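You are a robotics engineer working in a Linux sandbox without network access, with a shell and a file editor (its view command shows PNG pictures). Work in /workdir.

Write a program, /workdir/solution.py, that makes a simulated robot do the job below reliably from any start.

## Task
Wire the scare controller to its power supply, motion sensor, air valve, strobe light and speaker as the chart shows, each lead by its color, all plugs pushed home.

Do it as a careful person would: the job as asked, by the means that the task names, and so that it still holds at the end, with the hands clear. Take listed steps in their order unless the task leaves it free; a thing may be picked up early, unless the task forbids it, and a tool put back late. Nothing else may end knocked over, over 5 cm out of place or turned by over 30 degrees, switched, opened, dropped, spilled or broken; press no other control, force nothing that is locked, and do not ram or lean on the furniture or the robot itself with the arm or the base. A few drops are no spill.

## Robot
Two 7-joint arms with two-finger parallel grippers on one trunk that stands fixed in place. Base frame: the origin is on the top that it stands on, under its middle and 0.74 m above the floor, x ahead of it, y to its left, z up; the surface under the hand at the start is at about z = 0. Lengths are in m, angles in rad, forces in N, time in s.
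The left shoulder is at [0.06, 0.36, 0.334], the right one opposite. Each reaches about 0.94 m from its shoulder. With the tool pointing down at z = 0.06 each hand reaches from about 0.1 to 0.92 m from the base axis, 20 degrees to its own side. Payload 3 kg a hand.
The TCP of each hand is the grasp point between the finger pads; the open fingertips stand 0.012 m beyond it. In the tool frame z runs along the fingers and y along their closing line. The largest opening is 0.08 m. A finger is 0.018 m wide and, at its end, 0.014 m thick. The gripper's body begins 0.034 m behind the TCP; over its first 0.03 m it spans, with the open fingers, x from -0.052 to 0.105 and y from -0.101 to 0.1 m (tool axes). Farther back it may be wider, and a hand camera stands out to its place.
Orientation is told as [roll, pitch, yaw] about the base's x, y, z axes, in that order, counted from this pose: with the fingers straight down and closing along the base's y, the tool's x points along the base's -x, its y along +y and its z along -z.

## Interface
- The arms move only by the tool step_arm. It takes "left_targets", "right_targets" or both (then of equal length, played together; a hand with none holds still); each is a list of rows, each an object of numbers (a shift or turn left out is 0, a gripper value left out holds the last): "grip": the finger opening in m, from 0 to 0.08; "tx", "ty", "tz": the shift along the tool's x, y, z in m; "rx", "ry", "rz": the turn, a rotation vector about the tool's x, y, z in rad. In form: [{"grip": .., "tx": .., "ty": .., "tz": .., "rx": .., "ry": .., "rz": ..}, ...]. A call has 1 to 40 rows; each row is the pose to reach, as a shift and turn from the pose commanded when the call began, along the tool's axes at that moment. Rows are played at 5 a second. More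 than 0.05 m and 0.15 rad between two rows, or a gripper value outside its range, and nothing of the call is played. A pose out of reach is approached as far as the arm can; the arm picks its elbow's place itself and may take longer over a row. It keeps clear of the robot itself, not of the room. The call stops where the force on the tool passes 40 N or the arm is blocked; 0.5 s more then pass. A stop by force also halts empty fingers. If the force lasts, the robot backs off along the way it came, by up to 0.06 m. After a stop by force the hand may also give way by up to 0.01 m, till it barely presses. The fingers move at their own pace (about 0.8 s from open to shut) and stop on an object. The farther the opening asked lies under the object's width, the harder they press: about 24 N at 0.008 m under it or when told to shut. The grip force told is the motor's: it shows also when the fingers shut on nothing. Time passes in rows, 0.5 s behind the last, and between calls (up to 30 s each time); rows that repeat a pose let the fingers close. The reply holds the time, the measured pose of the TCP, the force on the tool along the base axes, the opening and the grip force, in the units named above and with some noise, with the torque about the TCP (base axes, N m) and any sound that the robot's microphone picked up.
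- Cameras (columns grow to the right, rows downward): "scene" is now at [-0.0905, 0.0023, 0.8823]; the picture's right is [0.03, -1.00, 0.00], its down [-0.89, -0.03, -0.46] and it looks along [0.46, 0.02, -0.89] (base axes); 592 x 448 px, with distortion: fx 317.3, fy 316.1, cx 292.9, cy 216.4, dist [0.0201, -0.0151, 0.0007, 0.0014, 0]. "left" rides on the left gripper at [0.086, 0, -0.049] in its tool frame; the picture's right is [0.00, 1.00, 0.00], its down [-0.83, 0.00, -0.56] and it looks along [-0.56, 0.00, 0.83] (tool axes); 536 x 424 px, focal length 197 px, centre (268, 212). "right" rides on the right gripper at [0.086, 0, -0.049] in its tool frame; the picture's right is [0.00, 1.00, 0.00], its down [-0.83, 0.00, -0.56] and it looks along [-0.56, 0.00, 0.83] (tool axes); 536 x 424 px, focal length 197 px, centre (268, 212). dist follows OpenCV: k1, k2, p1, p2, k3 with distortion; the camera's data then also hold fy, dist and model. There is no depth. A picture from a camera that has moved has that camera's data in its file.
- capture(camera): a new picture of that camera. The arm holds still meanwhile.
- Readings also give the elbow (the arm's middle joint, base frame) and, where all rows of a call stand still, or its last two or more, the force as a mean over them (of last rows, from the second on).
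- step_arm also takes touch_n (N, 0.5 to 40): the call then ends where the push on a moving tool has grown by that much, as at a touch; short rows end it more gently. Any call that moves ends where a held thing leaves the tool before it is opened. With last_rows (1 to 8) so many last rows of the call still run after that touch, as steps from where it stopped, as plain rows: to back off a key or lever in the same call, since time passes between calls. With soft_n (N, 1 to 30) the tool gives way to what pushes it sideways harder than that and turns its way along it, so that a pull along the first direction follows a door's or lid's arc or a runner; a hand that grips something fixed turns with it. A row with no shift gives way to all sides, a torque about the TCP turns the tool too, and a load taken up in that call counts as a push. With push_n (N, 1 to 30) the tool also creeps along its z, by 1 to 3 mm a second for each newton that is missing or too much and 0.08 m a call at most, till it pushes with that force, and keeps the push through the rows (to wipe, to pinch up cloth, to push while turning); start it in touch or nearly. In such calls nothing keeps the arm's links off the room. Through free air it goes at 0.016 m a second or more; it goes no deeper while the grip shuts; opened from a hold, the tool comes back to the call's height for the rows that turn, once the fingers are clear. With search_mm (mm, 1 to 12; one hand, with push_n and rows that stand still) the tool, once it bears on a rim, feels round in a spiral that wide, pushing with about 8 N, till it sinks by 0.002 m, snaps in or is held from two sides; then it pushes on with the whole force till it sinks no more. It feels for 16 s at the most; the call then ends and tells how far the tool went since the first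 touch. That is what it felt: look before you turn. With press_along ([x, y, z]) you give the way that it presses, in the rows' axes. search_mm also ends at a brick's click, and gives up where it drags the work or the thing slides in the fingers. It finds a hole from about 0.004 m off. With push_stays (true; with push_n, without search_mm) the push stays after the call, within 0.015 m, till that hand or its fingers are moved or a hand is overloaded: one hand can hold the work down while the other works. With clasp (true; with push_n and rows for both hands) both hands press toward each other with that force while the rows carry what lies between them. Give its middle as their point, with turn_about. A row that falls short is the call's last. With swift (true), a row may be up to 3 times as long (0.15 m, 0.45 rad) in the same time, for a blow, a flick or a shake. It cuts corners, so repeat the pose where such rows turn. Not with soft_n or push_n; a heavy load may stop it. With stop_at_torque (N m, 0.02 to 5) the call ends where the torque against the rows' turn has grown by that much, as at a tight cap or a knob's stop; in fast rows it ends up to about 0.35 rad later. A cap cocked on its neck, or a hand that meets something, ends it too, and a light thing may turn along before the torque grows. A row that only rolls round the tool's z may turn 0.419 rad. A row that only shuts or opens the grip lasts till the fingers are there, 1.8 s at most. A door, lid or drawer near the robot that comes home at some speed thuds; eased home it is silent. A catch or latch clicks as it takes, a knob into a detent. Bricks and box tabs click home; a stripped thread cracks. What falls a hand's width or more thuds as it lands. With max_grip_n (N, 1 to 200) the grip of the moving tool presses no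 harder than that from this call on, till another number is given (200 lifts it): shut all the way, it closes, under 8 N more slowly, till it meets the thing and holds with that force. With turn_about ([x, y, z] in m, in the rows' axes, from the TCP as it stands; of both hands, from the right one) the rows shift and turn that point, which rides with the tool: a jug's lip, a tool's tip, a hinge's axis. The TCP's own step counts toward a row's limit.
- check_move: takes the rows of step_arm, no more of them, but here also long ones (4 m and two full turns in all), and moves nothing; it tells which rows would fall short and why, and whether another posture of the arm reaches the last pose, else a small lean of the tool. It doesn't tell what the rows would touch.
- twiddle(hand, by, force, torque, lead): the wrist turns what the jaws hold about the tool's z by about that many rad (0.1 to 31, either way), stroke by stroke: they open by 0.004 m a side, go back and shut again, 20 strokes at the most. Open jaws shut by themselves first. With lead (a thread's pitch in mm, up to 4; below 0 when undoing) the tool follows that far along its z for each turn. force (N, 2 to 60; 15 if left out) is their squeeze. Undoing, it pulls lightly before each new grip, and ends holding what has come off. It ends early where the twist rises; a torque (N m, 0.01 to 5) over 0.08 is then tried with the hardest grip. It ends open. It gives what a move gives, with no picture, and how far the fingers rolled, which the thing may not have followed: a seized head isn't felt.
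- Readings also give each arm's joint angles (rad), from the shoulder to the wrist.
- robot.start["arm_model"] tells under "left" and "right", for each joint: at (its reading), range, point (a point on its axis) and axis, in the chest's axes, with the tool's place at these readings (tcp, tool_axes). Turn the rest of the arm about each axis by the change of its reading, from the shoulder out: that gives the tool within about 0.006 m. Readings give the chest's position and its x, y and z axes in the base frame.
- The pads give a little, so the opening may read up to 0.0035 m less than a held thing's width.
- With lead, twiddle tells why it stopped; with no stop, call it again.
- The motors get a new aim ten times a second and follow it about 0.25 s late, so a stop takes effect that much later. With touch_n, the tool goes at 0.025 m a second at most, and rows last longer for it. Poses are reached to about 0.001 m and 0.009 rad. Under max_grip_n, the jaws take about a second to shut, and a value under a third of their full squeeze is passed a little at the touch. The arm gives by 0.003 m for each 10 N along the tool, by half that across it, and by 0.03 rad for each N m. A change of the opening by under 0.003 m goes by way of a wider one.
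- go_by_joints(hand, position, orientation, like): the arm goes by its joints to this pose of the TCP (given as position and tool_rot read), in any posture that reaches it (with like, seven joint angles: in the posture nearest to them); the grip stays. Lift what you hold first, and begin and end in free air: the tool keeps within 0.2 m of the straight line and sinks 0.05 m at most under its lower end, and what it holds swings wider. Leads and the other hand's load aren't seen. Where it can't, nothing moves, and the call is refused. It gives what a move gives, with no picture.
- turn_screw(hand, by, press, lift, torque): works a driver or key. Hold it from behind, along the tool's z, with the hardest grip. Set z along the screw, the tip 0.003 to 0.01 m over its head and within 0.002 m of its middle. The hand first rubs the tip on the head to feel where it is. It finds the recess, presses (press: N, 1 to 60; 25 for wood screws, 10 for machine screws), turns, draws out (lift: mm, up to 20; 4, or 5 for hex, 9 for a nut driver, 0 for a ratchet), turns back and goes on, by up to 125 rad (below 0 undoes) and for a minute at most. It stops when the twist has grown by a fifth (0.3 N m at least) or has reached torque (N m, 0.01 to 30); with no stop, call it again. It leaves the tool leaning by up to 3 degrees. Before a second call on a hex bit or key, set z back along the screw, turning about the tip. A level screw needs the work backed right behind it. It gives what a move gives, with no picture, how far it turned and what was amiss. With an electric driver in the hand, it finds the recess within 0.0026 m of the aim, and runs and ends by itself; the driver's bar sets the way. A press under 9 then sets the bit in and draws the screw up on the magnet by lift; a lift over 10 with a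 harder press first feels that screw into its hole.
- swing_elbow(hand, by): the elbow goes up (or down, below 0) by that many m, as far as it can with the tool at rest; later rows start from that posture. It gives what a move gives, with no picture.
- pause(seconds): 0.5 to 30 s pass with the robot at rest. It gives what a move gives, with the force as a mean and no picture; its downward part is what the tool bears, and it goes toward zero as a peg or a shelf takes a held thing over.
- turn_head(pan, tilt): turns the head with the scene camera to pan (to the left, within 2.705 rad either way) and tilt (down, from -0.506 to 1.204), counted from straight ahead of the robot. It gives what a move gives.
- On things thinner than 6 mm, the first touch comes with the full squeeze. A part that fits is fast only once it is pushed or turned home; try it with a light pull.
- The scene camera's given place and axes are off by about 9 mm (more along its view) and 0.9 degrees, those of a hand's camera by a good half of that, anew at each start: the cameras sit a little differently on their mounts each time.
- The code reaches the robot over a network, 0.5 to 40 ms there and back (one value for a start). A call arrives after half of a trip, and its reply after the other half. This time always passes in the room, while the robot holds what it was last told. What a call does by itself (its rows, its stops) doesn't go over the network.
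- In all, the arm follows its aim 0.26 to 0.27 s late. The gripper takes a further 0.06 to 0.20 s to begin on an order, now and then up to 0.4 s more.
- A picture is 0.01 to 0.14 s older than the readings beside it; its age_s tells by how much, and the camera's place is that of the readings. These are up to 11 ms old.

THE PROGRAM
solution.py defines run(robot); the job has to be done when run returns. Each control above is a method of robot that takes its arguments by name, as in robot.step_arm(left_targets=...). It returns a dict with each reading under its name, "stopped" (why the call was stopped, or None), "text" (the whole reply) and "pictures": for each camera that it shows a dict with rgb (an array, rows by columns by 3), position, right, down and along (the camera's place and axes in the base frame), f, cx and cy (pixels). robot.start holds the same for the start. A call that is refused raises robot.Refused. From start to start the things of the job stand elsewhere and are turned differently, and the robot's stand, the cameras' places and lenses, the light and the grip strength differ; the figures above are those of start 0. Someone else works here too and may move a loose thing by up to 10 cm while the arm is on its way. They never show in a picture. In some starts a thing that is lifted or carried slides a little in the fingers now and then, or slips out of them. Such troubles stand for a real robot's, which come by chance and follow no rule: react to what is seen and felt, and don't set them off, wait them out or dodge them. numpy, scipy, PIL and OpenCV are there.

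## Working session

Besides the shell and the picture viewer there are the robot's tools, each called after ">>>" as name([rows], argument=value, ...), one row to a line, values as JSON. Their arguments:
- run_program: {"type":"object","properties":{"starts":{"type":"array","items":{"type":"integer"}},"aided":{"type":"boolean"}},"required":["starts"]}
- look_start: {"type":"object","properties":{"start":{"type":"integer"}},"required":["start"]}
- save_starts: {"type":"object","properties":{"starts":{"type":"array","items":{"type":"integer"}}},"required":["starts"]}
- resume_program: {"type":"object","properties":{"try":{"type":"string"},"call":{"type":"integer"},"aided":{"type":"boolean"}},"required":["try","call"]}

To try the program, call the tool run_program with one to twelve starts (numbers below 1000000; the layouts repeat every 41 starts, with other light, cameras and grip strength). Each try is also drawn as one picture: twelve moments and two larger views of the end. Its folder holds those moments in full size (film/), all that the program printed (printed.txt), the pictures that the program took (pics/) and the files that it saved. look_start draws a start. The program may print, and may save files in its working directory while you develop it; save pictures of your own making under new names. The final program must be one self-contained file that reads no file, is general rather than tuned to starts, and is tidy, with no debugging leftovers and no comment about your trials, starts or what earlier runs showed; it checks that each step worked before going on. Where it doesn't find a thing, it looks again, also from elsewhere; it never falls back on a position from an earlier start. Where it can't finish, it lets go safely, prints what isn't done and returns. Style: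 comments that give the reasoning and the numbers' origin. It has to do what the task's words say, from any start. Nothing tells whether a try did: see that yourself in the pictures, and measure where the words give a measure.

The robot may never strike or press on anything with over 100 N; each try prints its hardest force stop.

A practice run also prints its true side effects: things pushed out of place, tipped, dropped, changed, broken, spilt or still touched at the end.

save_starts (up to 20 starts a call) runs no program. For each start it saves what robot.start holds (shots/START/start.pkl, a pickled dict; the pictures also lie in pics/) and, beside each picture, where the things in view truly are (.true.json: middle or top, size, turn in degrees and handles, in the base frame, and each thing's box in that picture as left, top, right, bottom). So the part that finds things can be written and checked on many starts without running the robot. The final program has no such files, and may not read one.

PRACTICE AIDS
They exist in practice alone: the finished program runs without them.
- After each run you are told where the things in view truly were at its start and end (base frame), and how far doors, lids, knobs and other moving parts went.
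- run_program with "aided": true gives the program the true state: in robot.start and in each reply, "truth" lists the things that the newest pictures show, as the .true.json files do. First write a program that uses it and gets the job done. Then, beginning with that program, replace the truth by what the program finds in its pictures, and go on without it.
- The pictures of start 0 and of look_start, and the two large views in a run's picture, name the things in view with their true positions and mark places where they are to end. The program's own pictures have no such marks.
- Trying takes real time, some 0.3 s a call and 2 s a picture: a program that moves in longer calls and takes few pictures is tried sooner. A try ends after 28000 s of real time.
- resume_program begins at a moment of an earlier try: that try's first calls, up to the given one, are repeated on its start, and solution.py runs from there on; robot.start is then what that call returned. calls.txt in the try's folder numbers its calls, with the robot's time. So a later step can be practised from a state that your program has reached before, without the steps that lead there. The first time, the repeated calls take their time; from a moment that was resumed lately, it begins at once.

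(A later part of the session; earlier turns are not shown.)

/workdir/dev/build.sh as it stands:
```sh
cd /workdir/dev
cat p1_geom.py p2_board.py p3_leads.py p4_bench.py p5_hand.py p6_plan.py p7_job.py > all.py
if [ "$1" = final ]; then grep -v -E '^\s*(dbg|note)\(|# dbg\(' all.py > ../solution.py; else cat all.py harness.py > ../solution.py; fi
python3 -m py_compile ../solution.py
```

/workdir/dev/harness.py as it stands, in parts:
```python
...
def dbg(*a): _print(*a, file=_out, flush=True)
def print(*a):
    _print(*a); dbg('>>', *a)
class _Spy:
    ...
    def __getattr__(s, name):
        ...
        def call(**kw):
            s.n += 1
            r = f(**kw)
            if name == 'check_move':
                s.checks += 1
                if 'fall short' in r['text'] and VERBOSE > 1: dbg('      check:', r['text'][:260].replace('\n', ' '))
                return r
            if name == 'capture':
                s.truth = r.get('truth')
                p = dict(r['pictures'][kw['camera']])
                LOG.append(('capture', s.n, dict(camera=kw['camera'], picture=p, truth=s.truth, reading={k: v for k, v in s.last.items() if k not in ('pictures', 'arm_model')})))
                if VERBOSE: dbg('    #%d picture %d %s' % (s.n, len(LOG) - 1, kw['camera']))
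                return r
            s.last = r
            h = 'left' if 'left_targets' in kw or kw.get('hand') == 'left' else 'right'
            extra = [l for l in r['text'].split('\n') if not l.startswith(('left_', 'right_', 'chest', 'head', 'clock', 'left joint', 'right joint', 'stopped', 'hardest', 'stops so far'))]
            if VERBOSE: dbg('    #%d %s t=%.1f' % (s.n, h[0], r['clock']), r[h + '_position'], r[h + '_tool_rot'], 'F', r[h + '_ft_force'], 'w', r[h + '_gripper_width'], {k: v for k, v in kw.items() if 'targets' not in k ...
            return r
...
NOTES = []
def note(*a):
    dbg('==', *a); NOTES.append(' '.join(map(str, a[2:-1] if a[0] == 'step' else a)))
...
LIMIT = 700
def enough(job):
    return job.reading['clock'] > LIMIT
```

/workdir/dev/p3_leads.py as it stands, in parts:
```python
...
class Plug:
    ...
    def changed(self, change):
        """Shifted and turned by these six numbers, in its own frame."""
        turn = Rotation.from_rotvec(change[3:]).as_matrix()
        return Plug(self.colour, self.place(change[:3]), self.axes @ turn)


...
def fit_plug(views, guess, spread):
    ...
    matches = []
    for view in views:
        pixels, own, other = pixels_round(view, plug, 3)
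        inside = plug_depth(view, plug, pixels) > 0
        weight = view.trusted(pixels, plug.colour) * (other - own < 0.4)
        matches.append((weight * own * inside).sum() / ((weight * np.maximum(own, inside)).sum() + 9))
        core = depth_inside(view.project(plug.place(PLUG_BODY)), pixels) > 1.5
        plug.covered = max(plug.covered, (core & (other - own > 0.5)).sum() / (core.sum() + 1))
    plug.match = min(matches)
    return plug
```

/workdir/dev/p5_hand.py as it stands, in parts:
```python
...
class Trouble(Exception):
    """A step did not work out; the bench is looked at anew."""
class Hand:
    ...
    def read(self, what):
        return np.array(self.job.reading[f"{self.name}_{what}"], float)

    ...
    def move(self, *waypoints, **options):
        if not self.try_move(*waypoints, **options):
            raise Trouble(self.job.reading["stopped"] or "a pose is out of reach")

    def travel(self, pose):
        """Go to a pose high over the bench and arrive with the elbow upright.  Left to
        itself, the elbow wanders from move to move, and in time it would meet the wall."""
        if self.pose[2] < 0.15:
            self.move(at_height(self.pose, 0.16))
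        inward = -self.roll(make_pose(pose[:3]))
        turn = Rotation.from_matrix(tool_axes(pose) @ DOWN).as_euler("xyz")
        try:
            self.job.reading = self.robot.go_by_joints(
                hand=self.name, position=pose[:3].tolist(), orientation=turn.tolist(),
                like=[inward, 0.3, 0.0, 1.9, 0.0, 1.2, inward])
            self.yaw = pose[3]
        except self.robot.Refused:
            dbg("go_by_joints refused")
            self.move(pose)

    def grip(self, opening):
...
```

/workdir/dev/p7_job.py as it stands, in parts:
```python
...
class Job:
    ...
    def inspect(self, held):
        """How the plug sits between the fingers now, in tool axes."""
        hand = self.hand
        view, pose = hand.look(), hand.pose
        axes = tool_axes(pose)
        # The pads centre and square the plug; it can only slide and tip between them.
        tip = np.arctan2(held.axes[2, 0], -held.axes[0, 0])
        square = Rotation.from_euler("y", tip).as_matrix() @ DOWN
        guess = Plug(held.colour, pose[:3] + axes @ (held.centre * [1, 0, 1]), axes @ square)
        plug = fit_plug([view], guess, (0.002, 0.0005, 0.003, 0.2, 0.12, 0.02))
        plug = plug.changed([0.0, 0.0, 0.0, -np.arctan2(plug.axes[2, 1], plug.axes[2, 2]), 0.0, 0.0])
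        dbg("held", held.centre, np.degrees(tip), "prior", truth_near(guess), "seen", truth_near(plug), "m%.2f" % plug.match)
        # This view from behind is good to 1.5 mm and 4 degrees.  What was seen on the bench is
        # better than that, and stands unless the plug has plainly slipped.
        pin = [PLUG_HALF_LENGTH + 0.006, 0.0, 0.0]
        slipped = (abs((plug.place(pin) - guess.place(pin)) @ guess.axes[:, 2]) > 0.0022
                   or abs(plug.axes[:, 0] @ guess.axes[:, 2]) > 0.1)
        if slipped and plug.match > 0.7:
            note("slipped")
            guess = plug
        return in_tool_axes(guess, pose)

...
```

```bash
cd /workdir/runs/011_start0; sed -n 1,90p log.txt | cut -c1-300; cd /workdir/dev; grep -n -A24 "def aim" p7_job.py
```

```text
    #1 l t=1.6 [0.5, 0.3299, 0.55] [0.0, -0.002, 0.0] F [-0.1, -0.1, 0.0] w 0.0799 {'hand': 'left', 'position': [0.5, 0.33, 0.55], 'orientation': [0.0, 0.0, 0.0], 'like': [np.float64(0.0680764582579994), 0.3, 0.0, 1.9, 0.0, 1.2, np.float64(0.0680764582579994)]}   J [0.042, -0.34, 0.019, 1.873, 0.007
    #2 r t=3.2 [0.4995, -0.3298, 0.5507] [-0.003, -0.005, 0.001] F [-0.5, 0.3, -0.6] w 0.0802 {'hand': 'right', 'position': [0.5, -0.33, 0.55], 'orientation': [0.0, 0.0, 0.0], 'like': [np.float64(0.0680764582579994), 0.3, 0.0, 1.9, 0.0, 1.2, np.float64(0.0680764582579994)]}   J [0.035, -0.344, 0.03,
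    #3 l t=5.0 [0.4204, 0.0602, 0.2998] [0.002, 0.0, 0.0] F [-0.4, 0.5, 0.0] w 0.0799 {'hand': 'left', 'position': [0.42, 0.06, 0.3], 'orientation': [0.0, 0.0, 0.0], 'like': [np.float64(0.6947382761967031), 0.3, 0.0, 1.9, 0.0, 1.2, np.float64(0.6947382761967031)]}   J [0.66, -0.195, 0.033, 2.379, 0.
    #4 l t=6.8 [0.4645, 0.0484, 0.2398] [-0.009, -0.704, 0.031] F [-0.1, -0.2, -0.9] w 0.0799    
    #5 picture 1 left
    #6 l t=8.9 [0.4152, 0.0502, 0.1502] [0.0, -0.197, 0.021] F [0.2, -0.6, 0.9] w 0.0799    
    #7 picture 2 left
sockets [2, 3, 4, 5, 6] [0.447  0.0458 0.    ] -0.000994561860835172 [ 0.003  -1.259   1.2312  0.6938 -2.5493 -2.6091] 0.03454674386540546
    #8 l t=11.7 [0.4185, 0.0059, 0.1142] [0.007, -0.353, 0.693] F [-0.2, 0.3, -1.1] w 0.0799    
    #9 picture 3 left
sockets [0, 1, 2, 3, 4, 5, 6] [0.4512 0.0444 0.    ] -0.0012531029547452035 [-1.3727  1.2243  4.1709 -1.986  -3.4736 -2.2413] 0.046368904050012816
    #10 l t=14.6 [0.3492, 0.0428, 0.1103] [-0.003, 0.197, 0.004] F [-0.2, -0.4, 0.8] w 0.0799    
    #11 picture 4 left
sockets [1, 3, 4, 5, 6, 7] [0.4512 0.0444 0.    ] -0.0010611324364385674 [-1.4209  1.2582  4.4607 -1.7995 -3.092  -3.6082] 0.06749484495881575
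    #12 l t=17.6 [0.4206, 0.0848, 0.1151] [-0.004, -0.344, -0.702] F [0.2, -0.9, 0.4] w 0.0799    
    #13 picture 5 left
sockets [2, 3, 4, 5, 6, 7, 9] [0.4511 0.0447 0.    ] -0.00048162628924040477 [-0.8128  1.7333  4.1465  0.9563 -3.8585 -3.0977] 0.10951781025691787
    #14 l t=20.6 [0.4123, -0.1941, 0.1097] [0.0, -0.305, -0.002] F [-0.5, 0.0, -0.4] w 0.0799    
    #15 picture 6 left
sockets [5, 6, 7, 8, 9] [0.4511 0.0448 0.    ] -0.001065383748747192 [-0.6743  1.6546  4.2312  0.5442 -4.5439 -2.8863] 0.09803561734074151
    #16 l t=21.8 [0.4121, -0.1945, 0.1595] [0.0, -0.305, -0.004] F [0.1, 0.6, -0.2] w 0.0799    
    #17 l t=23.7 [0.4197, 0.0604, 0.3002] [-0.002, -0.005, 0.003] F [-0.5, -0.7, 0.7] w 0.0799 {'hand': 'left', 'position': [0.42, 0.06, 0.3], 'orientation': [0.0, 0.0, 0.0], 'like': [np.float64(0.6947382761967031), 0.3, 0.0, 1.9, 0.0, 1.2, np.float64(0.6947382761967031)]}   J [0.677, -0.201, 0.019,
    #18 l t=25.4 [0.4997, 0.3303, 0.5498] [-0.002, -0.002, -0.002] F [0.0, 0.5, 1.1] w 0.0799 {'hand': 'left', 'position': [0.5, 0.33, 0.55], 'orientation': [0.0, 0.0, 0.0], 'like': [np.float64(0.0680764582579994), 0.3, 0.0, 1.9, 0.0, 1.2, np.float64(0.0680764582579994)]}   J [0.066, -0.34, 0.0, 1.8
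    #19 r t=27.1 [0.4197, -0.0602, 0.3003] [0.002, 0.0, -0.002] F [0.3, 0.3, -0.1] w 0.0802 {'hand': 'right', 'position': [0.42, -0.06, 0.3], 'orientation': [0.0, 0.0, 0.0], 'like': [np.float64(0.6947382761967031), 0.3, 0.0, 1.9, 0.0, 1.2, np.float64(0.6947382761967031)]}   J [0.658, -0.199, 0.037, 
    #20 r t=29.3 [0.4003, 0.0457, 0.1498] [-0.003, -0.199, 0.0] F [0.4, -0.7, 0.6] w 0.0802    
    #21 picture 7 right
sockets [2, 3, 4, 5, 6] [0.4511 0.0448 0.    ] -0.0010927927598398661 [-6.8794  3.0058  3.4823 -1.6393  0.1567 -2.7964] 0.09336751184001457
    #22 r t=31.9 [0.4218, 0.0831, 0.1158] [0.002, -0.351, -0.7] F [-0.5, 0.5, 0.3] w 0.0802    
    #23 picture 8 right
sockets [2, 3, 4, 5, 6, 7, 9] [0.4511 0.0449 0.    ] -0.0010327466592420758 [-6.9164  3.68    3.6974  0.3055  0.549  -4.8623] 0.11501159425725405
    #24 r t=34.9 [0.3508, 0.0448, 0.1092] [0.004, 0.199, -0.002] F [-0.9, 0.9, -0.7] w 0.0802    
    #25 picture 9 right
sockets [1, 2, 3, 4, 5, 7] [0.4511 0.0448 0.    ] -0.000822570624697358 [-7.0378  3.4009  4.0273 -1.5578  1.1032 -2.3241] 0.10092038823171379
    #26 r t=37.9 [0.4208, 0.0065, 0.114] [0.0, -0.344, 0.703] F [0.2, 0.5, -0.4] w 0.0802    
    #27 picture 10 right
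sockets [2, 3, 4, 5, 6] [0.4511 0.045  0.    ] -0.0008583407900797267 [-7.1149  3.4492  3.731  -1.028   2.1663 -2.542 ] 0.11183430774860881
    #28 r t=40.5 [0.4153, 0.2242, 0.1094] [-0.004, -0.304, -0.002] F [-0.1, -1.3, -0.8] w 0.0802    
    #29 picture 11 right
sockets [0, 1, 2, 3, 4] [0.4511 0.045  0.    ] -0.0009508142640088655 [-7.1175  3.3993  3.7574 -1.251   2.1651 -2.6623] 0.10070764795302978
    #30 r t=41.7 [0.4144, 0.2237, 0.1612] [-0.004, -0.304, -0.004] F [-0.2, -0.1, -0.9] w 0.0802    
    #31 r t=43.5 [0.4215, 0.175, 0.2201] [-0.004, 0.595, -0.002] F [0.8, -0.5, -0.5] w 0.0802 {'hand': 'right', 'position': [0.4212491792393896, 0.17502563548539196, 0.22], 'orientation': [1.6263032587282567e-19, 0.5939999999999999, -0.0009508142640088655], 'like': [np.float64(0.9769094414899788), 0
    #32 r t=44.6 [0.4215, 0.1755, 0.2199] [0.007, 0.597, 0.002] F [-0.3, -0.3, 0.0] w 0.0802    
    #33 picture 12 right
    #34 r t=47.4 [0.4214, -0.1752, 0.2208] [-0.002, 0.593, -0.001] F [-0.2, -0.4, -0.4] w 0.0802    
    #35 picture 13 right
option blue 5 [0.42   0.1274 0.007 ] 75 m0.81 c0.00 (np.float64(3.05), 'along', 'right', array([ 0.3144,  0.187 ,  0.0219, -0.2631,  0.33  ,  0.    ]))
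option blue 8 [ 0.4026 -0.3435  0.007 ] -86 m0.83 c0.00 (np.float64(1.83), 'along', 'left', array([ 0.242 , -0.2201,  0.0222,  0.0686,  0.25  ,  0.    ]))
== step 47.4 blue 8 along left move 1.83
Grasp(hand=<<run_path>.Hand object at 0x7f8d427897f0>, kind='along', turn=1.5707963267948966, lean=0.25, opening=0.04, low=0.0015, aside=0.0, cost=0.35) 0.06857665820474956 0.0
    #36 r t=50.7 [0.4993, -0.3312, 0.5506] [0.002, 0.002, 0.0] F [-0.9, -0.1, -0.4] w 0.0802 {'hand': 'right', 'position': [0.5, -0.33, 0.55], 'orientation': [0.0, 0.0, 0.0], 'like': [np.float64(0.0680764582579994), 0.3, 0.0, 1.9, 0.0, 1.2, np.float64(0.0680764582579994)]}   J [0.056, -0.339, 0.007,
    #37 l t=52.5 [0.4201, 0.0599, 0.2998] [0.003, 0.0, -0.002] F [0.4, 0.0, 0.0] w 0.0799 {'hand': 'left', 'position': [0.42, 0.06, 0.3], 'orientation': [0.0, 0.0, 0.0], 'like': [np.float64(0.6947382761967031), 0.3, 0.0, 1.9, 0.0, 1.2, np.float64(0.6947382761967031)]}   J [0.682, -0.197, 0.014, 2.37
    #39 l t=55.8 [0.401, -0.3455, 0.1131] [0.0, -0.248, 0.072] F [-0.5, 0.1, -0.5] w 0.0399    
    #40 picture 14 left
aim 1 [ 0.4025 -0.3428  0.0076] [-84.5321  -0.4288] m0.00 c0.00 ERR [-0.1  0.5  0.6] tilt 90/90 yaw 6.0
>> blue lead: the plug is not where it was
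    #41 l t=56.8 [0.3993, -0.3447, 0.1603] [-0.004, -0.248, 0.072] F [0.9, -0.4, -0.5] w 0.0399    
    #42 l t=58.5 [0.4209, -0.1749, 0.2199] [-0.002, 0.59, -0.002] F [-0.1, 0.2, -0.1] w 0.0399 {'hand': 'left', 'position': [0.42091639429712874, -0.17497420630626115, 0.22], 'orientation': [1.6263032587282567e-19, 0.5939999999999999, -0.0009508142640088655], 'like': [np.float64(0.9772922248549762),
    #43 l t=59.7 [0.4211, -0.1759, 0.22] [-0.002, 0.599, 0.0] F [0.5, 0.3, 0.3] w 0.08    
    #44 picture 15 left
    #45 l t=62.4 [0.4197, 0.1741, 0.2207] [0.001, 0.59, -0.005] F [-0.3, -0.3, 0.0] w 0.08    
    #46 picture 16 left
option blue 5 [0.4202 0.1279 0.007 ] 75 m0.81 c0.00 (np.float64(3.17), 'along', 'right', array([ 0.3144,  0.187 ,  0.0219, -0.2676,  0.33  ,  0.    ]))
option blue 8 [ 0.4023 -0.3432  0.0069] -86 m0.84 c0.00 (np.float64(2.26), 'along', 'left', array([ 0.2421, -0.2489,  0.0222, -0.2243,  0.25  ,  0.    ]))
== step 62.4 blue 8 along left move 2.26
Grasp(hand=<<run_path>.Hand object at 0x7f8d427897f0>, kind='along', turn=1.5707963267948966, lean=0.25, opening=0.04, low=0.0015, aside=0.0, cost=0.35) 0.07574536771590079 0.0
    #48 l t=68.3 [0.4014, -0.3417, 0.1122] [0.0, -0.244, 0.079] F [0.6, 0.0, 0.8] w 0.0399    
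    #49 picture 17 left
aim 1 [ 0.4022 -0.3428  0.0075] [-84.8578  -0.2153] m0.00 c0.00 ERR [-0.2  0.2  0.5] tilt 90/90 yaw 6.0
>> blue lead: the plug is not where it was
    #50 l t=69.3 [0.4013, -0.3429, 0.1598] [0.0, -0.243, 0.079] F [0.6, -0.9, -0.3] w 0.0399    
    #51 l t=70.9 [0.4204, -0.1753, 0.22] [-0.002, 0.594, -0.002] F [-0.4, 0.0, 0.6] w 0.0399 {'hand': 'left', 'position': [0.42091639429712874, -0.17497420630626115, 0.22], 'orientation': [1.6263032587282567e-19, 0.5939999999999999, -0.0009508142640088655], 'like': [np.float64(0.9772922248549762), 0
    #52 l t=72.1 [0.4216, -0.1744, 0.2199] [-0.002, 0.594, -0.002] F [0.4, -0.5, 0.8] w 0.08    
    #53 picture 18 left
    #54 l t=74.9 [0.4216, 0.175, 0.2221] [0.004, 0.593, 0.002] F [0.1, -0.4, -0.2] w 0.08    
    #55 picture 19 left
option blue 5 [0.4201 0.1276 0.007 ] 75 m0.82 c0.00 (np.float64(3.21), 'along', 'right', array([ 0.3144,  0.187 ,  0.0219, -0.2641,  0.33  ,  0.    ]))
option blue 8 [ 0.4028 -0.3431  0.0069] -86 m0.84 c0.00 (np.float64(2.75), 'along', 'left', array([ 0.2421, -0.2489,  0.0222, -0.225 ,  0.25  ,  0.    ]))
== step 74.9 blue 8 along left move 2.75
Grasp(hand=<<run_path>.Hand object at 0x7f8d427897f0>, kind='along', turn=1.5707963267948966, lean=0.25, opening=0.04, low=0.0015, aside=0.0, cost=0.35) 0.07502954060158373 0.0
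    #57 l t=80.7 [0.398, -0.3433, 0.1123] [0.005, -0.249, 0.072] F [0.5, -0.4, 0.0] w 0.0401    
    #58 picture 20 left
aim 1 [ 0.4024 -0.343   0.0076] [-84.9782  -0.3983] m0.00 c0.00 ERR [0.1 0.4 0.6] tilt 90/90 yaw 6.0
>> blue lead: the plug is not where it was
    #59 l t=81.7 [0.3984, -0.342, 0.1595] [0.003, -0.249, 0.072] F [0.1, -0.3, -0.1] w 0.0401    
    #60 l t=83.3 [0.4209, -0.1749, 0.2197] [-0.007, 0.59, -0.005] F [-0.4, 0.0, -0.4] w 0.0401 {'hand': 'left', 'position': [0.42091639429712874, -0.17497420630626115, 0.22], 'orientation': [1.6263032587282567e-19, 0.5939999999999999, -0.0009508142640088655], 'like': [np.float64(0.9772922248549762),
    #61 l t=85.0 [0.4211, -0.175, 0.2201] [0.005, 0.599, 0.0] F [0.1, 0.7, -0.2] w 0.0797    
    #62 picture 21 left
    #63 l t=87.8 [0.4217, 0.1728, 0.2205] [0.0, 0.592, 0.0] F [-0.2, 0.0, 0.7] w 0.0797    
    #64 picture 22 left
option blue 5 [0.4202 0.1278 0.007 ] 75 m0.82 c0.00 (np.float64(3.22), 'along', 'right', array([ 0.3144,  0.187 ,  0.0219, -0.2614,  0.33  ,  0.    ]))
152:    def aim(self, step, views):
153-        """The thing to be taken, as the close views show it."""
154-        thing = step.thing
155-        if step.grasp.kind == CABLE:
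156-            across = np.arange(-0.008, 0.0081, 0.0005)
157-            points = np.stack(np.meshgrid(np.arange(-0.006, 0.0061, 0.002), across, [0.0], indexing="ij"), -1)
158-            own = views[-1].sample(views[-1].shares[thing.colour], thing.place(points[:, :, 0])).mean(axis=0)
159-            if own.max() < 0.5:
160-                raise Trouble("the cable is not where it was")
161-            return thing.changed([0.0, np.average(across, weights=own ** 2), 0.0, 0.0, 0.0, 0.0])
162-        # One view can't tell height from distance; two, from different heights, can.
163-        spread = (0.003, 0.003, 0.002, 0.2, 0.1, 0.1) if len(views) > 1 else LYING
164-        plug = fit_plug(views, Plug(thing.colour, [*thing.centre[:2], 0.0075], turn_z(thing.yaw)), spread)
165-        roll = np.arctan2(plug.axes[2, 1], plug.axes[2, 2])
166-        plug = plug.changed([0.0, 0.0, 0.0, -roll, 0.0, 0.0])    # it goes in at any roll
167-        dbg("aim", len(views), plug.centre, np.degrees([plug.yaw, np.arcsin(plug.axes[2, 0])]), "m%.2f c%.2f" % (plug.match, plug.covered), truth_near(plug))
168-        if plug.match < 0.6 or np.linalg.norm(plug.centre - thing.centre) > 0.012:
169-            raise Trouble("the plug is not where it was")
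170-        plug.centre[2] = max(plug.centre[2], PLUG_HALF_WIDTH)
171-        return plug
172-
173-    def take(self, step):
174-        """Come straight down on the thing, looking twice, and shut.  Gives it in tool axes."""
175-        hand, grasp, thing = self.hand, step.grasp, step.thing
176-        pose = grasp.pose(thing, step.yaw)
```

```bash
cd /workdir/dev; python3 - <<'E'
s=open('p7_job.py').read()
s=s.replace('''        roll = np.arctan2(plug.axes[2, 1], plug.axes[2, 2])
        plug = plug.changed([0.0, 0.0, 0.0, -roll, 0.0, 0.0])    # it goes in at any roll
''','')
s=s.replace('''        plug = plug.changed([0.0, 0.0, 0.0, -np.arctan2(plug.axes[2, 1], plug.axes[2, 2]), 0.0, 0.0])
''','')
open('p7_job.py','w').write(s)
s=open('p3_leads.py').read()
s=s.replace('''    plug.match = min(matches)
    return plug
''','''    plug.match = min(matches)
    # A plug goes in at any roll about its pin, so the roll is not kept.
    plug.axes = plug.changed([0, 0, 0, -np.arctan2(plug.axes[2, 1], plug.axes[2, 2]), 0, 0]).axes
    return plug
''')
open('p3_leads.py','w').write(s)
s=open('p5_hand.py').read()
s=s.replace('''            dbg("go_by_joints refused")
            self.move(pose)
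''','''            note("go_by_joints refused")
            self.move(pose)
        if self.job.reading["stopped"]:
            raise Trouble(self.job.reading["stopped"])
''')
open('p5_hand.py','w').write(s)
s=open('harness.py').read()
s=s.replace("""    _print(*a); dbg('>>', *a)""","""    dbg('>>', *a); NOTES.append('!! ' + ' '.join(map(str, a))[:60])
    if 'lead:' not in str(a[0]): _print(*a)""")
s=s.replace("""{k: v for k, v in kw.items() if 'targets' not in k} or ''""","""{k: v for k, v in kw.items() if 'targets' not in k and name != 'go_by_joints' and k != 'press_along'} or ''""")
s=s.replace("return job.reading['clock'] > LIMIT","return job.reading['clock'] > LIMIT or sum(n.startswith('!!') for n in NOTES[-12:]) >= 6")
open('harness.py','w').write(s)
E
bash build.sh
```

```text
(no output)
```

>>> run_program(starts=[0,20,5,16,3,24], aided=true)

```text
start 0: the program ran to its end; ended at 604 s after 380 calls; force stops 1, the hardest at 40 N; side effects: none; picture: runs/012_start0/film.png
truly, at the start (base frame, m): yellow lead middle [0.351, 0.044, 0.003]; yellow plug middle [0.368, 0.283, 0.007], turned 176.0 degrees; yellow plug middle [0.334, -0.195, 0.007], turned -3.0 degrees; black lead middle [0.275, -0.066, 0.004]; black plug middle [0.232, 0.166, 0.007], turned -173.0 degrees; black plug middle [0.342, -0.293, 0.007], turned 15.0 degrees; green lead middle [0.225, 0.061, 0.003]; green plug middle [0.262, 0.333, 0.007], turned -8.0 degrees; green plug middle [0.186, -0.211, 0.007], turned 172.0 degrees; blue lead middle [0.393, -0.106, 0.003]; blue plug middle [0.419, 0.128, 0.007], turned -15.0 degrees; blue plug middle [0.402, -0.343, 0.007], turned 6.0 degrees; red lead middle [0.284, -0.103, 0.003]; red plug middle [0.284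, 0.133, 0.007], turned 2.0 degrees; red plug middle [0.285, -0.339, 0.007], turned 0.0 degrees; wiring chart middle [0.675, -0.006, 0.133], turned -89.0 degrees
truly, at the end (base frame, m): yellow lead middle [0.369, 0.123, 0.02]; yellow plug middle [0.438, 0.215, 0.042], turned 68.0 degrees; yellow plug middle [0.438, 0.133, 0.042], turned -98.0 degrees; black lead middle [0.32, 0.194, 0.016]; black plug middle [0.435, 0.315, 0.041], turned -5.0 degrees; black plug middle [0.326, 0.085, 0.029], turned -137.0 degrees; green lead middle [0.336, -0.136, 0.032]; green plug middle [0.438, 0.045, 0.042], turned 156.0 degrees; green plug middle [0.437, -0.325, 0.042], turned -95.0 degrees; blue lead middle [0.355, -0.004, 0.022]; blue plug middle [0.434, 0.003, 0.041], turned 4.0 degrees; blue plug middle [0.395, -0.179, 0.007], turned 50.0 degrees; red lead middle [0.364, -0.002, 0.037]; red plug middle [0.435, -0.042, 0.042], turned 101.0 degrees; red plug middle [0.435, -0.124, 0.042], turned -85.0 degrees
Sockets still empty: [3]
blue 8 along left move; blue 8 across left in; searched [ 0.1381  0.3112 -0.3939] True; blue 5 along right move; blue 5 across right in; searched [-1.3444  0.4116 -2.377 ] True; yellow 1 along right move; yellow 1 across right in; searched [0.7925 0.1106 0.6987] True; black 0 across right in; red 7 across left in; searched [-0.2827 -0.0894  0.1838] True; red 6 across right in; green 9 across left in; searched [ 0.2493  0.3114 -0.5757] True; green 4 across right in; searched [-0.8025 -0.9891 -0.2775] True; yellow 2 across left in; searched [0.268  0.5104 0.3908] True; black 3 across left in; slipped; searched [ 5.0476  1.4938 -5.4498] False; searched [ 4.2463 -6.2871  0.0502] False; !! black lead: the plug did not go in; !! Sockets still empty: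 [3]
calls 380 checks 13 real s 1233 clock 603.7

start 20: the program ran to its end; ended at 564 s after 377 calls; force stops 0; side effects: none; picture: runs/012_start20/film.png
truly, at the start (base frame, m): yellow lead middle [0.376, 0.043, 0.003]; yellow plug middle [0.379, 0.283, 0.007], turned 179.0 degrees; yellow plug middle [0.37, -0.197, 0.007], turned 0.0 degrees; black lead middle [0.323, -0.158, 0.004]; black plug middle [0.287, 0.076, 0.007], turned -108.0 degrees; black plug middle [0.345, -0.395, 0.007], turned -172.0 degrees; green lead middle [0.306, 0.132, 0.003]; green plug middle [0.343, 0.404, 0.007], turned -8.0 degrees; green plug middle [0.267, -0.141, 0.007], turned 172.0 degrees; blue lead middle [0.398, -0.073, 0.003]; blue plug middle [0.4, 0.165, 0.007], turned -179.0 degrees; blue plug middle [0.389, -0.311, 0.007], turned 4.0 degrees; red lead middle [0.298, -0.07, 0.003]; red plug middle [0.325, 0.165, 0.007], turned -5.0 degrees; red plug middle [0.278, -0.306, 0.007], turned -6.0 degrees; wiring chart middle [0.68, 0.139, 0.133], turned -90.0 degrees
truly, at the end (base frame, m): yellow lead middle [0.349, 0.158, 0.02]; yellow plug middle [0.438, 0.265, 0.042], turned -35.0 degrees; yellow plug middle [0.438, 0.183, 0.042], turned -89.0 degrees; black lead middle [0.301, 0.252, 0.017]; black plug middle [0.435, 0.364, 0.042], turned 56.0 degrees; black plug middle [0.384, 0.098, 0.009], turned -118.0 degrees; green lead middle [0.331, -0.092, 0.015]; green plug middle [0.438, 0.095, 0.042], turned -81.0 degrees; green plug middle [0.438, -0.275, 0.042], turned -103.0 degrees; blue lead middle [0.334, -0.034, 0.016]; blue plug middle [0.436, 0.051, 0.042], turned -67.0 degrees; blue plug middle [0.436, -0.168, 0.042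], turned -92.0 degrees; red lead middle [0.325, -0.007, 0.019]; red plug middle [0.436, 0.007, 0.042], turned -87.0 degrees; red plug middle [0.436, -0.075, 0.042], turned -91.0 degrees
Sockets still empty: []
blue 5 along right move; blue 5 across right in; searched [ 0.3996 -0.179   0.0216] True; blue 8 along left move; blue 8 across left in; searched [ 0.15    0.5217 -0.8117] True; yellow 1 along right move; yellow 1 across right in; searched [ 1.5263  0.1212 -0.5999] True; yellow 2 across left in; searched [0.6113 0.4215 0.1025] True; black 3 across left in; searched [ 1.7258  0.3217 -1.0974] True; black 0 across right in; searched [ 1.0125 -0.0079 -0.5997] True; green 9 across left in; green 4 along right move; !! green lead: the fingers shut to 0.0003 m; green 4 across right in; red 7 across left in; searched [0.6527 0.0213 0.0724] True; red 6 along right move; red 6 across right in; slipped; searched [ 0.6166 -0.916  -0.4721] True; !! Sockets still empty: []
calls 377 checks 15 real s 941 clock 564.3

start 5: the program ran to its end; ended at 545 s after 363 calls; force stops 0; side effects: none; picture: runs/012_start5/film.png
truly, at the start (base frame, m): yellow lead middle [0.431, 0.147, 0.003]; yellow plug middle [0.431, 0.387, 0.007], turned 0.0 degrees; yellow plug middle [0.431, -0.093, 0.007], turned 179.0 degrees; black lead middle [0.196, -0.094, 0.003]; black plug middle [0.154, 0.14, 0.007], turned 10.0 degrees; black plug middle [0.236, -0.328, 0.007], turned -170.0 degrees; green lead middle [0.304, 0.052, 0.003]; green plug middle [0.33, 0.326, 0.007], turned -6.0 degrees; green plug middle [0.275, -0.221, 0.007], turned 174.0 degrees; blue lead middle [0.378, -0.15, 0.003]; blue plug middle [0.396, 0.087, 0.007], turned 175.0 degrees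; blue plug middle [0.353, -0.386, 0.007], turned -9.0 degrees; red lead middle [0.415, -0.001, 0.003]; red plug middle [0.409, 0.237, 0.007], turned 0.0 degrees; red plug middle [0.419, -0.238, 0.007], turned 0.0 degrees; wiring chart middle [0.685, 0.033, 0.133], turned -91.0 degrees
truly, at the end (base frame, m): yellow lead middle [0.43, 0.152, 0.003]; yellow plug middle [0.431, 0.391, 0.007], turned -180.0 degrees; yellow plug middle [0.432, -0.088, 0.007], turned 180.0 degrees; black lead middle [0.321, 0.202, 0.019]; black plug middle [0.436, 0.315, 0.042], turned 148.0 degrees; black plug middle [0.436, 0.089, 0.042], turned -171.0 degrees; green lead middle [0.33, -0.142, 0.016]; green plug middle [0.438, 0.045, 0.042], turned -53.0 degrees; green plug middle [0.438, -0.325, 0.042], turned -86.0 degrees; blue lead middle [0.325, -0.113, 0.014]; blue plug middle [0.436, 0.001, 0.042], turned -10.0 degrees; blue plug middle [0.436, -0.218, 0.042], turned -144.0 degrees; red lead middle [0.314, -0.089, 0.021]; red plug middle [0.436, -0.043, 0.042], turned -97.0 degrees; red plug middle [0.436, -0.125, 0.042], turned 119.0 degrees
Sockets still empty: [1, 2]
yellow 2 along left move; !! yellow lead: the fingers shut to 0.0000 m; red 7 along left move; red 7 across left in; red 6 along right move; red 6 across right in; searched [-0.5115 -0.2691 -0.115 ] True; blue 8 along left move; blue 8 across left in; searched [-0.1541 -0.066   0.3856] True; blue 5 along left move; blue 5 across right in; green 9 across left in; searched [-0.4821 -0.2679 -0.4115] True; green 4 across right in; searched [-0.9539 -0.1693 -0.6621] True; black 0 across right in; black 3 across left in; slipped; searched [2.6796 0.6215 3.2718] False; !! Sockets still empty: [1, 2]
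calls 363 checks 13 real s 835 clock 545.1

start 16: the program ran to its end; ended at 718 s after 466 calls; force stops 0; side effects: none; picture: runs/012_start16/film.png
truly, at the start (base frame, m): yellow lead middle [0.37, -0.059, 0.003]; yellow plug middle [0.331, 0.177, 0.007], turned -170.0 degrees; yellow plug middle [0.422, -0.292, 0.007], turned 10.0 degrees; black lead middle [0.298, -0.273, 0.003]; black plug middle [0.26, -0.039, 0.007], turned -165.0 degrees; black plug middle [0.318, -0.509, 0.007], turned -176.0 degrees; green lead middle [0.289, -0.005, 0.003]; green plug middle [0.241, 0.265, 0.007], turned 10.0 degrees; green plug middle [0.334, -0.277, 0.007], turned -171.0 degrees; blue lead middle [0.372, -0.169, 0.004]; blue plug middle [0.372, 0.067, 0.007], turned 3.0 degrees; blue plug middle [0.376, -0.406, 0.007], turned -180.0 degrees; red lead middle [0.244, -0.138, 0.003]; red plug middle [0.232, 0.099, 0.007], turned 3.0 degrees; red plug middle [0.254, -0.376, 0.007], turned 3.0 degrees; wiring chart middle [0.673, -0.093, 0.133], turned -88.0 degrees
truly, at the end (base frame, m): yellow lead middle [0.34, 0.037, 0.013]; yellow plug middle [0.438, 0.115, 0.042], turned 36.0 degrees; yellow plug middle [0.438, 0.033, 0.042], turned -91.0 degrees; black lead middle [0.325, 0.06, 0.014]; black plug middle [0.313, 0.212, 0.008], turned -40.0 degrees; black plug middle [0.435, -0.011, 0.043], turned -67.0 degrees; green lead middle [0.329, 0.094, 0.015]; green plug middle [0.438, -0.055, 0.042], turned 90.0 degrees; green plug middle [0.167, 0.125, 0.007], turned -41.0 degrees; blue lead middle [0.284, -0.036, 0.014]; blue plug middle [0.435, -0.098, 0.041], turned 12.0 degrees; blue plug middle [0.343, -0.042, 0.009],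 turned 7.0 degrees; red lead middle [0.311, -0.193, 0.021]; red plug middle [0.436, -0.143, 0.043], turned 167.0 degrees; red plug middle [0.436, -0.225, 0.042], turned -87.0 degrees
Sockets still empty: [0, 8, 9]
yellow 1 across right in; searched [ 1.4045  0.0978 -0.628 ] True; yellow 2 along left move; !! yellow lead: a pose is out of reach; yellow 2 across left in; searched [0.9913 0.0996 0.2654] True; blue 5 across right in; searched [-0.0124 -0.0002  1.3372] True; green 4 across right in; searched [ 1.1837  0.1991 -1.3542] True; green 9 across left move; green 9 across left move; green 9 along left move; !! green lead: the arm can't make that move; green 9 across left move; green 9 across right in; !! green lead: the arm can't make that move; green 9 reversed right move; green 9 reversed right move; green 9 across right in; !! green lead: the arm can't make that move; green 9 reversed right move; green 9 reversed right move; green 9 reversed right move; green 9 across right in; !! green lead: the arm can't make that move; black 0 across left in; searched [14.3319 -6.0005  1.4621] False; slipped; !! black lead: a pose is out of reach; black 3 across left in; slipped; searched [-0.6164  0.2428  0.6112] True; red 7 along left move; red 7 across left in; searched [ 0.5458  0.0993 -0.0271] True; red 6 across right in; searched [ 0.8093 -0.1007 -0.2897] True; blue 8 across right in; !! blue lead: the fingers shut to 0.0028 m; !! Sockets still empty: [0, 8, 9]
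calls 466 checks 23 real s 1185 clock 718.0

start 3: the program ran to its end; ended at 535 s after 362 calls; force stops 0; side effects: none; picture: runs/012_start3/film.png
truly, at the start (base frame, m): yellow lead middle [0.383, 0.044, 0.004]; yellow plug middle [0.332, 0.278, 0.007], turned 11.0 degrees; yellow plug middle [0.43, -0.19, 0.007], turned -176.0 degrees; black lead middle [0.248, 0.013, 0.003]; black plug middle [0.288, 0.247, 0.008], turned -136.0 degrees; black plug middle [0.209, -0.221, 0.007], turned -9.0 degrees; green lead middle [0.276, 0.046, 0.004]; green plug middle [0.268, 0.32, 0.007], turned -178.0 degrees; green plug middle [0.289, -0.227, 0.007], turned 1.0 degrees; blue lead middle [0.388, -0.094, 0.003]; blue plug middle [0.421, 0.141, 0.007], turned 175.0 degrees; blue plug middle [0.355, -0.328, 0.007], turned -9.0 degrees; red lead middle [0.27, -0.079, 0.003]; red plug middle [0.293, 0.155, 0.007], turned -178.0 degrees; red plug middle [0.251, -0.314, 0.007], turned -5.0 degrees; wiring chart middle [0.678, 0.016, 0.133], turned -92.0 degrees
truly, at the end (base frame, m): yellow lead middle [0.322, 0.129, 0.02]; yellow plug middle [0.437, 0.215, 0.042], turned -7.0 degrees; yellow plug middle [0.437, 0.133, 0.042], turned -118.0 degrees; black lead middle [0.371, 0.152, 0.018]; black plug middle [0.436, 0.315, 0.042], turned -56.0 degrees; black plug middle [0.435, 0.089, 0.041], turned -120.0 degrees; green lead middle [0.333, -0.132, 0.017]; green plug middle [0.438, 0.045, 0.042], turned -46.0 degrees; green plug middle [0.438, -0.325, 0.042], turned -95.0 degrees; blue lead middle [0.328, -0.076, 0.017]; blue plug middle [0.43, 0.003, 0.041], turned 61.0 degrees; blue plug middle [0.433, -0.219, 0.042], turned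 -106.0 degrees; red lead middle [0.316, -0.089, 0.018]; red plug middle [0.436, -0.043, 0.042], turned -63.0 degrees; red plug middle [0.436, -0.125, 0.042], turned 93.0 degrees
Sockets still empty: []
yellow 1 across right in; searched [ 0.4602  0.0821 -0.1008] True; yellow 2 cable right move; blue 8 along left move; blue 8 across left in; searched [ 0.831   0.0822 -0.154 ] True; blue 5 cable left move; blue 5 across left in; yellow 2 across left in; searched [ 0.0999  0.0822 -0.1328] True; red 7 along left move; !! red lead: the arm can't make that move; red 6 across right in; searched [-0.0895 -0.0178 -0.9224] True; red 7 cable left move; red 7 across left in; green 9 across left in; green 4 across right in; slipped; searched [ 0.9004 -0.1138 -0.9399] True; black 0 across right in; searched [-1.4372 -0.0177  0.7407] True; black 3 across left in; !! Sockets still empty: []
calls 362 checks 15 real s 925 clock 534.5

start 24: the program ran to its end; ended at 761 s after 489 calls; force stops 0; side effects: none; picture: runs/012_start24/film.png
truly, at the start (base frame, m): yellow lead middle [0.394, 0.082, 0.003]; yellow plug middle [0.426, 0.32, 0.007], turned 172.0 degrees; yellow plug middle [0.362, -0.156, 0.007], turned -7.0 degrees; black lead middle [0.197, 0.01, 0.003]; black plug middle [0.227, 0.246, 0.007], turned -7.0 degrees; black plug middle [0.165, -0.225, 0.007], turned 172.0 degrees; green lead middle [0.289, 0.078, 0.003]; green plug middle [0.332, 0.349, 0.007], turned -7.0 degrees; green plug middle [0.244, -0.194, 0.007], turned 170.0 degrees; blue lead middle [0.42, -0.092, 0.003]; blue plug middle [0.424, 0.146, 0.007], turned -2.0 degrees; blue plug middle [0.424, -0.33, 0.007], turned 2.0 degrees; red lead middle [0.285, -0.07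, 0.003]; red plug middle [0.338, 0.161, 0.007], turned -20.0 degrees; red plug middle [0.249, -0.305, 0.007], turned -7.0 degrees; wiring chart middle [0.673, 0.016, 0.133], turned -91.0 degrees
truly, at the end (base frame, m): yellow lead middle [0.312, 0.173, 0.017]; yellow plug middle [0.438, 0.215, 0.042], turned -73.0 degrees; yellow plug middle [0.438, 0.133, 0.042], turned -147.0 degrees; black lead middle [0.32, 0.202, 0.021]; black plug middle [0.436, 0.315, 0.041], turned 3.0 degrees; black plug middle [0.436, 0.089, 0.042], turned -133.0 degrees; green lead middle [0.331, -0.14, 0.015]; green plug middle [0.438, 0.045, 0.042], turned -89.0 degrees; green plug middle [0.438, -0.325, 0.042], turned 100.0 degrees; blue lead middle [0.323, -0.115, 0.018]; blue plug middle [0.436, 0.001, 0.042], turned -80.0 degrees; blue plug middle [0.436, -0.218, 0.042], turned -118.0 degrees; red lead middle [0.323, -0.114, 0.021]; red plug middle [0.435, -0.043, 0.043], turned 178.0 degrees; red plug middle [0.436, -0.125, 0.042], turned 53.0 degrees
Sockets still empty: []
yellow 1 along right move; yellow 1 across right in; slipped; searched [ 1.0052 -0.5467  0.8111] True; yellow 2 across left in; searched [ 4.7833 -0.3559  1.3145] False; searched [ 0.3833 -0.4559  0.1145] True; blue 8 along left move; blue 8 across left in; searched [-0.6808 -0.3564  0.2372] True; blue 5 cable left move; blue 5 reversed left move; blue 5 across left in; searched [ 0.3448 -0.4565 -0.0245] True; green 9 across left in; slipped; searched [ 0.3942 -0.2435 -1.0303] True; green 4 cable left move; green 4 across right in; slipped; searched [10.9515 -5.2562 -3.8863] False; slipped; searched [ 6.6931 -0.3079  5.3831] False; !! green lead: the plug did not go in; green 4 along right move; green 4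 across right in; red 6 across right in; searched [-0.1141 -0.3562 -2.1548] True; red 7 along left move; !! red lead: the arm can't make that move; red 7 cable left move; red 7 across left in; searched [ 0.003  -0.5569 -0.197 ] True; black 0 along right move; black 0 across right in; black 3 across left in; slipped; searched [ 1.2453 -0.0065  6.357 ] False; searched [-2.9563 -0.4551  2.957 ] True; !! Sockets still empty: []
calls 489 checks 20 real s 1263 clock 760.8
```

```bash
cd /workdir/runs/012_start20; awk '/== step/{n++} n==2' log.txt | cut -c1-330; for s in 0 20 5 16 3 24; do echo $s; grep -h -E "^(entered|pushed)" ../012_start$s/log.txt | tr '\n' ' '; echo; done
```

```text
== step 75.5 blue 5 across right in 0.32
Grasp(hand=<<run_path>.Hand object at 0x7f274b79aad0>, kind='across', turn=0.0, lean=0.26, opening=0.028, low=0.0015, aside=0.0, cost=0.0) 1.647046011627793 0.0
    #61 r t=81.4 [0.2915, 0.2333, 0.1046] [-0.003, -0.26, 1.646] F [0.9, 1.4, 0.1] w 0.0283    
    #62 picture 21 right
aim 1 [0.2923 0.2344 0.0075] [93.9615  0.0042] m0.92 c0.00 ERR [-0.6 -0.2  0.5] tilt 90/90 yaw 2.0
    #63 r t=82.8 [0.2926, 0.2319, 0.0475] [0.0, -0.258, 1.637] F [-0.2, -0.3, -0.9] w 0.0283    
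    #64 picture 22 right
aim 2 [0.2922 0.2349 0.007 ] [93.8167  0.511 ] m0.91 c0.00 ERR [-0.1 -0.2 -0. ] tilt 90/89 yaw 2.0
    #65 r t=83.7 [0.2921, 0.2333, 0.0337] [0.0, -0.258, 1.635] F [0.0, 0.9, -0.1] w 0.0283    
    #66 r t=85.8 [0.2925, 0.2326, 0.0148] [0.005, -0.258, 1.642] F [0.5, 0.1, -0.5] w 0.0283 {'touch_n': 4.0}   
    #67 r t=86.7 [0.2923, 0.2324, 0.0153] [0.005, -0.258, 1.642] F [-0.5, 1.2, -0.8] w 0.0134    
    #68 r t=88.2 [0.2939, 0.2162, 0.1047] [0.005, -0.258, 1.642] F [0.3, 0.7, -0.1] w 0.0134    
    #69 r t=92.0 [0.3408, 0.0521, 0.1048] [0.003, 0.497, 0.003] F [0.4, 0.8, -0.5] w 0.0133    
    #70 picture 23 right
held [-0.0003 -0.0001  0.0087] 14.269833952689241 prior ERR [-0.1  0.1 -0. ] tilt 49/133 yaw -180.0 seen ERR [0.1 0.2 0.3] tilt 49/131 yaw -180.0 m0.97
    #71 r t=94.4 [0.4032, 0.0508, 0.0488] [0.003, -0.246, -0.002] F [-0.5, 0.4, 0.0] w 0.0133    
    #72 r t=95.1 [0.4137, 0.0513, 0.0513] [0.003, -0.246, -0.002] F [0.7, -0.3, -0.4] w 0.0133    
    #73 r t=97.1 [0.4242, 0.0509, 0.0499] [-0.007, -0.253, 0.002] F [0.3, 0.3, -1.0] w 0.0133 {'touch_n': 5.0} stopped in row 7 (right hand): the force on the tool changed by as much as was asked; the commanded pose now l  
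pushed [9.4996 0.221  0.4216] False
    #74 r t=100.5 [0.4333, 0.0513, 0.0503] [-0.014, -0.231, -0.005] F [-1.6, 0.3, -0.1] w 0.0133 {'push_n': 15.0, 'search_mm': 6.0} stopped in row 5 (right hand): it sank and bears again, or is held from two sides; the commanded pose is now t the right tool went since the first touch: [0.0064, 0.0003, 0.0005] heard: snap 
== searched [ 0.3996 -0.179   0.0216] True
    #75 r t=101.5 [0.4334, 0.0513, 0.0503] [-0.014, -0.231, -0.005] F [0.3, 0.1, -0.3] w 0.0252    
    #76 r t=102.6 [0.433, 0.0514, 0.1201] [-0.014, -0.231, -0.005] F [0.2, 0.5, 0.6] w 0.0252    
    #77 r t=103.4 [0.4329, 0.0514, 0.1604] [-0.014, -0.231, -0.005] F [0.7, 0.0, 0.7] w 0.0252    
    #78 r t=105.9 [0.4209, 0.2198, 0.2202] [0.002, 0.591, 0.004] F [-0.1, 0.3, 0.3] w 0.0252    J [0.649, 0.822, 0.367, 1.182, 0.206, 1.532, 0.904]
    #79 r t=107.0 [0.4211, 0.2196, 0.2198] [0.002, 0.597, -0.005] F [0.6, 0.5, 0.4] w 0.0801    
    #80 picture 24 right
    #81 r t=109.8 [0.4228, -0.1245, 0.2222] [-0.007, 0.595, -0.003] F [-0.3, 0.9, 0.4] w 0.0801    
    #82 picture 25 right
option blue 8 [ 0.4071 -0.2555  0.007 ] -77 m0.83 c0.00 (np.float64(1.61), 'along', 'left', array([ 0.2421, -0.2006,  0.0222,  0.2239,  0.25  ,  0.    ]))
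0
pushed [10.0381 -0.0888  0.1061] False pushed [ 6.8556  0.6116 -0.777 ] False pushed [13.6925 -0.2894  0.2987] False entered [ 1.5997 -0.4862  0.4398] pushed [-0.6003 -0.6885 -0.0602] True pushed [ 9.3173 -0.1894  0.1838] False entered [1.7133 0.1124 0.3213] pushed [0.4133 0.1101 0.9213] True pushed [ 6.4493 -0.3886  0.3243] False pushed [9.5975 0.2109 0.7225] False pushed [13.268   0.5104  1.8908] False entered [ 0.5476 -0.4039  0.1502] pushed [ 5.1476 -0.2062  0.2502] False entered [ 0.9463 -0.0849  0.4502] pushed [ 4.8463 -0.7871  1.0502] False 
20
pushed [9.4996 0.221  0.4216] False pushed [6.85   0.2217 0.3883] False pushed [13.0263  0.0212 -0.1999] False pushed [6.1113 0.2215 0.4025] False pushed [ 7.6258 -0.1783  0.6026] False pushed [10.1125  0.1921 -0.1997] False entered [1.7533 0.2255 0.5087] pushed [0.4533 0.3207 0.5087] True entered [1.8505 0.128  0.1293] pushed [ 0.9505 -0.3768 -0.1707] True pushed [6.5527 0.1213 0.5724] False pushed [ 7.2166 -0.616  -0.1721] False 
5
entered [ 2.0463 -0.2624  0.0203] pushed [-0.2537 -0.3692 -0.1797] True pushed [ 8.4885 -0.2691  0.285 ] False pushed [ 6.6459 -0.266   0.4856] False entered [ 2.1007 -0.0589 -0.0422] pushed [-0.3993 -0.0658 -0.3422] True pushed [ 7.2179 -0.2679  0.3885] False pushed [ 7.3461 -0.0693  0.2379] False entered [ 1.2067 -0.4604  0.0095] pushed [-0.8933 -0.1672  0.1095] True pushed [8.1796 0.7215 2.0718] False entered [ 1.7791 -0.3571  1.0718] pushed [-0.6209 -0.264   0.2718] True 
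16
pushed [6.8045 0.0978 0.272 ] False pushed [ 7.1913 -0.0004 -0.1346] False pushed [ 6.2876 -0.1002 -0.3628] False pushed [ 7.5837 -0.0009 -0.2542] False pushed [21.5319 -1.5005  0.6621] False pushed [7.3836 0.2428 0.5112] False pushed [ 7.2458 -0.1007  0.0729] False pushed [10.0093  0.1993  0.1103] False 
3
pushed [8.4602 0.2821 0.0992] False pushed [10.431  -0.3178  0.346 ] False entered [ 1.9564 -0.0172  0.3882] pushed [-0.4436 -0.0178  0.3882] True pushed [ 6.5999 -0.0178  0.0672] False pushed [ 9.3105 -0.9178 -0.4224] False entered [ 1.8751 -0.1173 -0.8318] pushed [0.0751 0.2821 0.8682] True entered [ 1.7119 -0.1173  0.3079] pushed [-0.0881  0.4821  0.3079] True pushed [13.4004 -0.0138  0.0601] False pushed [7.4628 0.1823 1.1407] False entered [ 1.9464 -0.2169 -0.2142] pushed [-0.5536  0.3826 -0.4142] True 
24
pushed [13.9052 -0.0467  1.2111] False pushed [13.0833 -0.5559  0.8145] False pushed [ 6.6833 -0.2559  1.2145] False pushed [ 8.8192 -0.4564  0.0372] False pushed [9.8448 0.0435 0.2755] False pushed [10.6942 -0.1435 -0.2303] False pushed [12.8515 -0.6562  0.3137] False pushed [11.3931 -0.6079 -1.2169] False entered [ 2.4665 -0.854  -0.0036] pushed [ 0.5665 -0.6559 -0.2036] True pushed [ 6.1859 -0.2562 -0.2548] False pushed [ 9.003  -0.4569  0.103 ] False entered [ 0.7013 -0.5542  0.4631] pushed [-1.4987 -0.456   0.1631] True entered [1.9453 1.3953 0.157 ] pushed [ 6.6453  1.0935 -0.043 ] False pushed [ 7.2437  0.3449 -0.843 ] False 
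```

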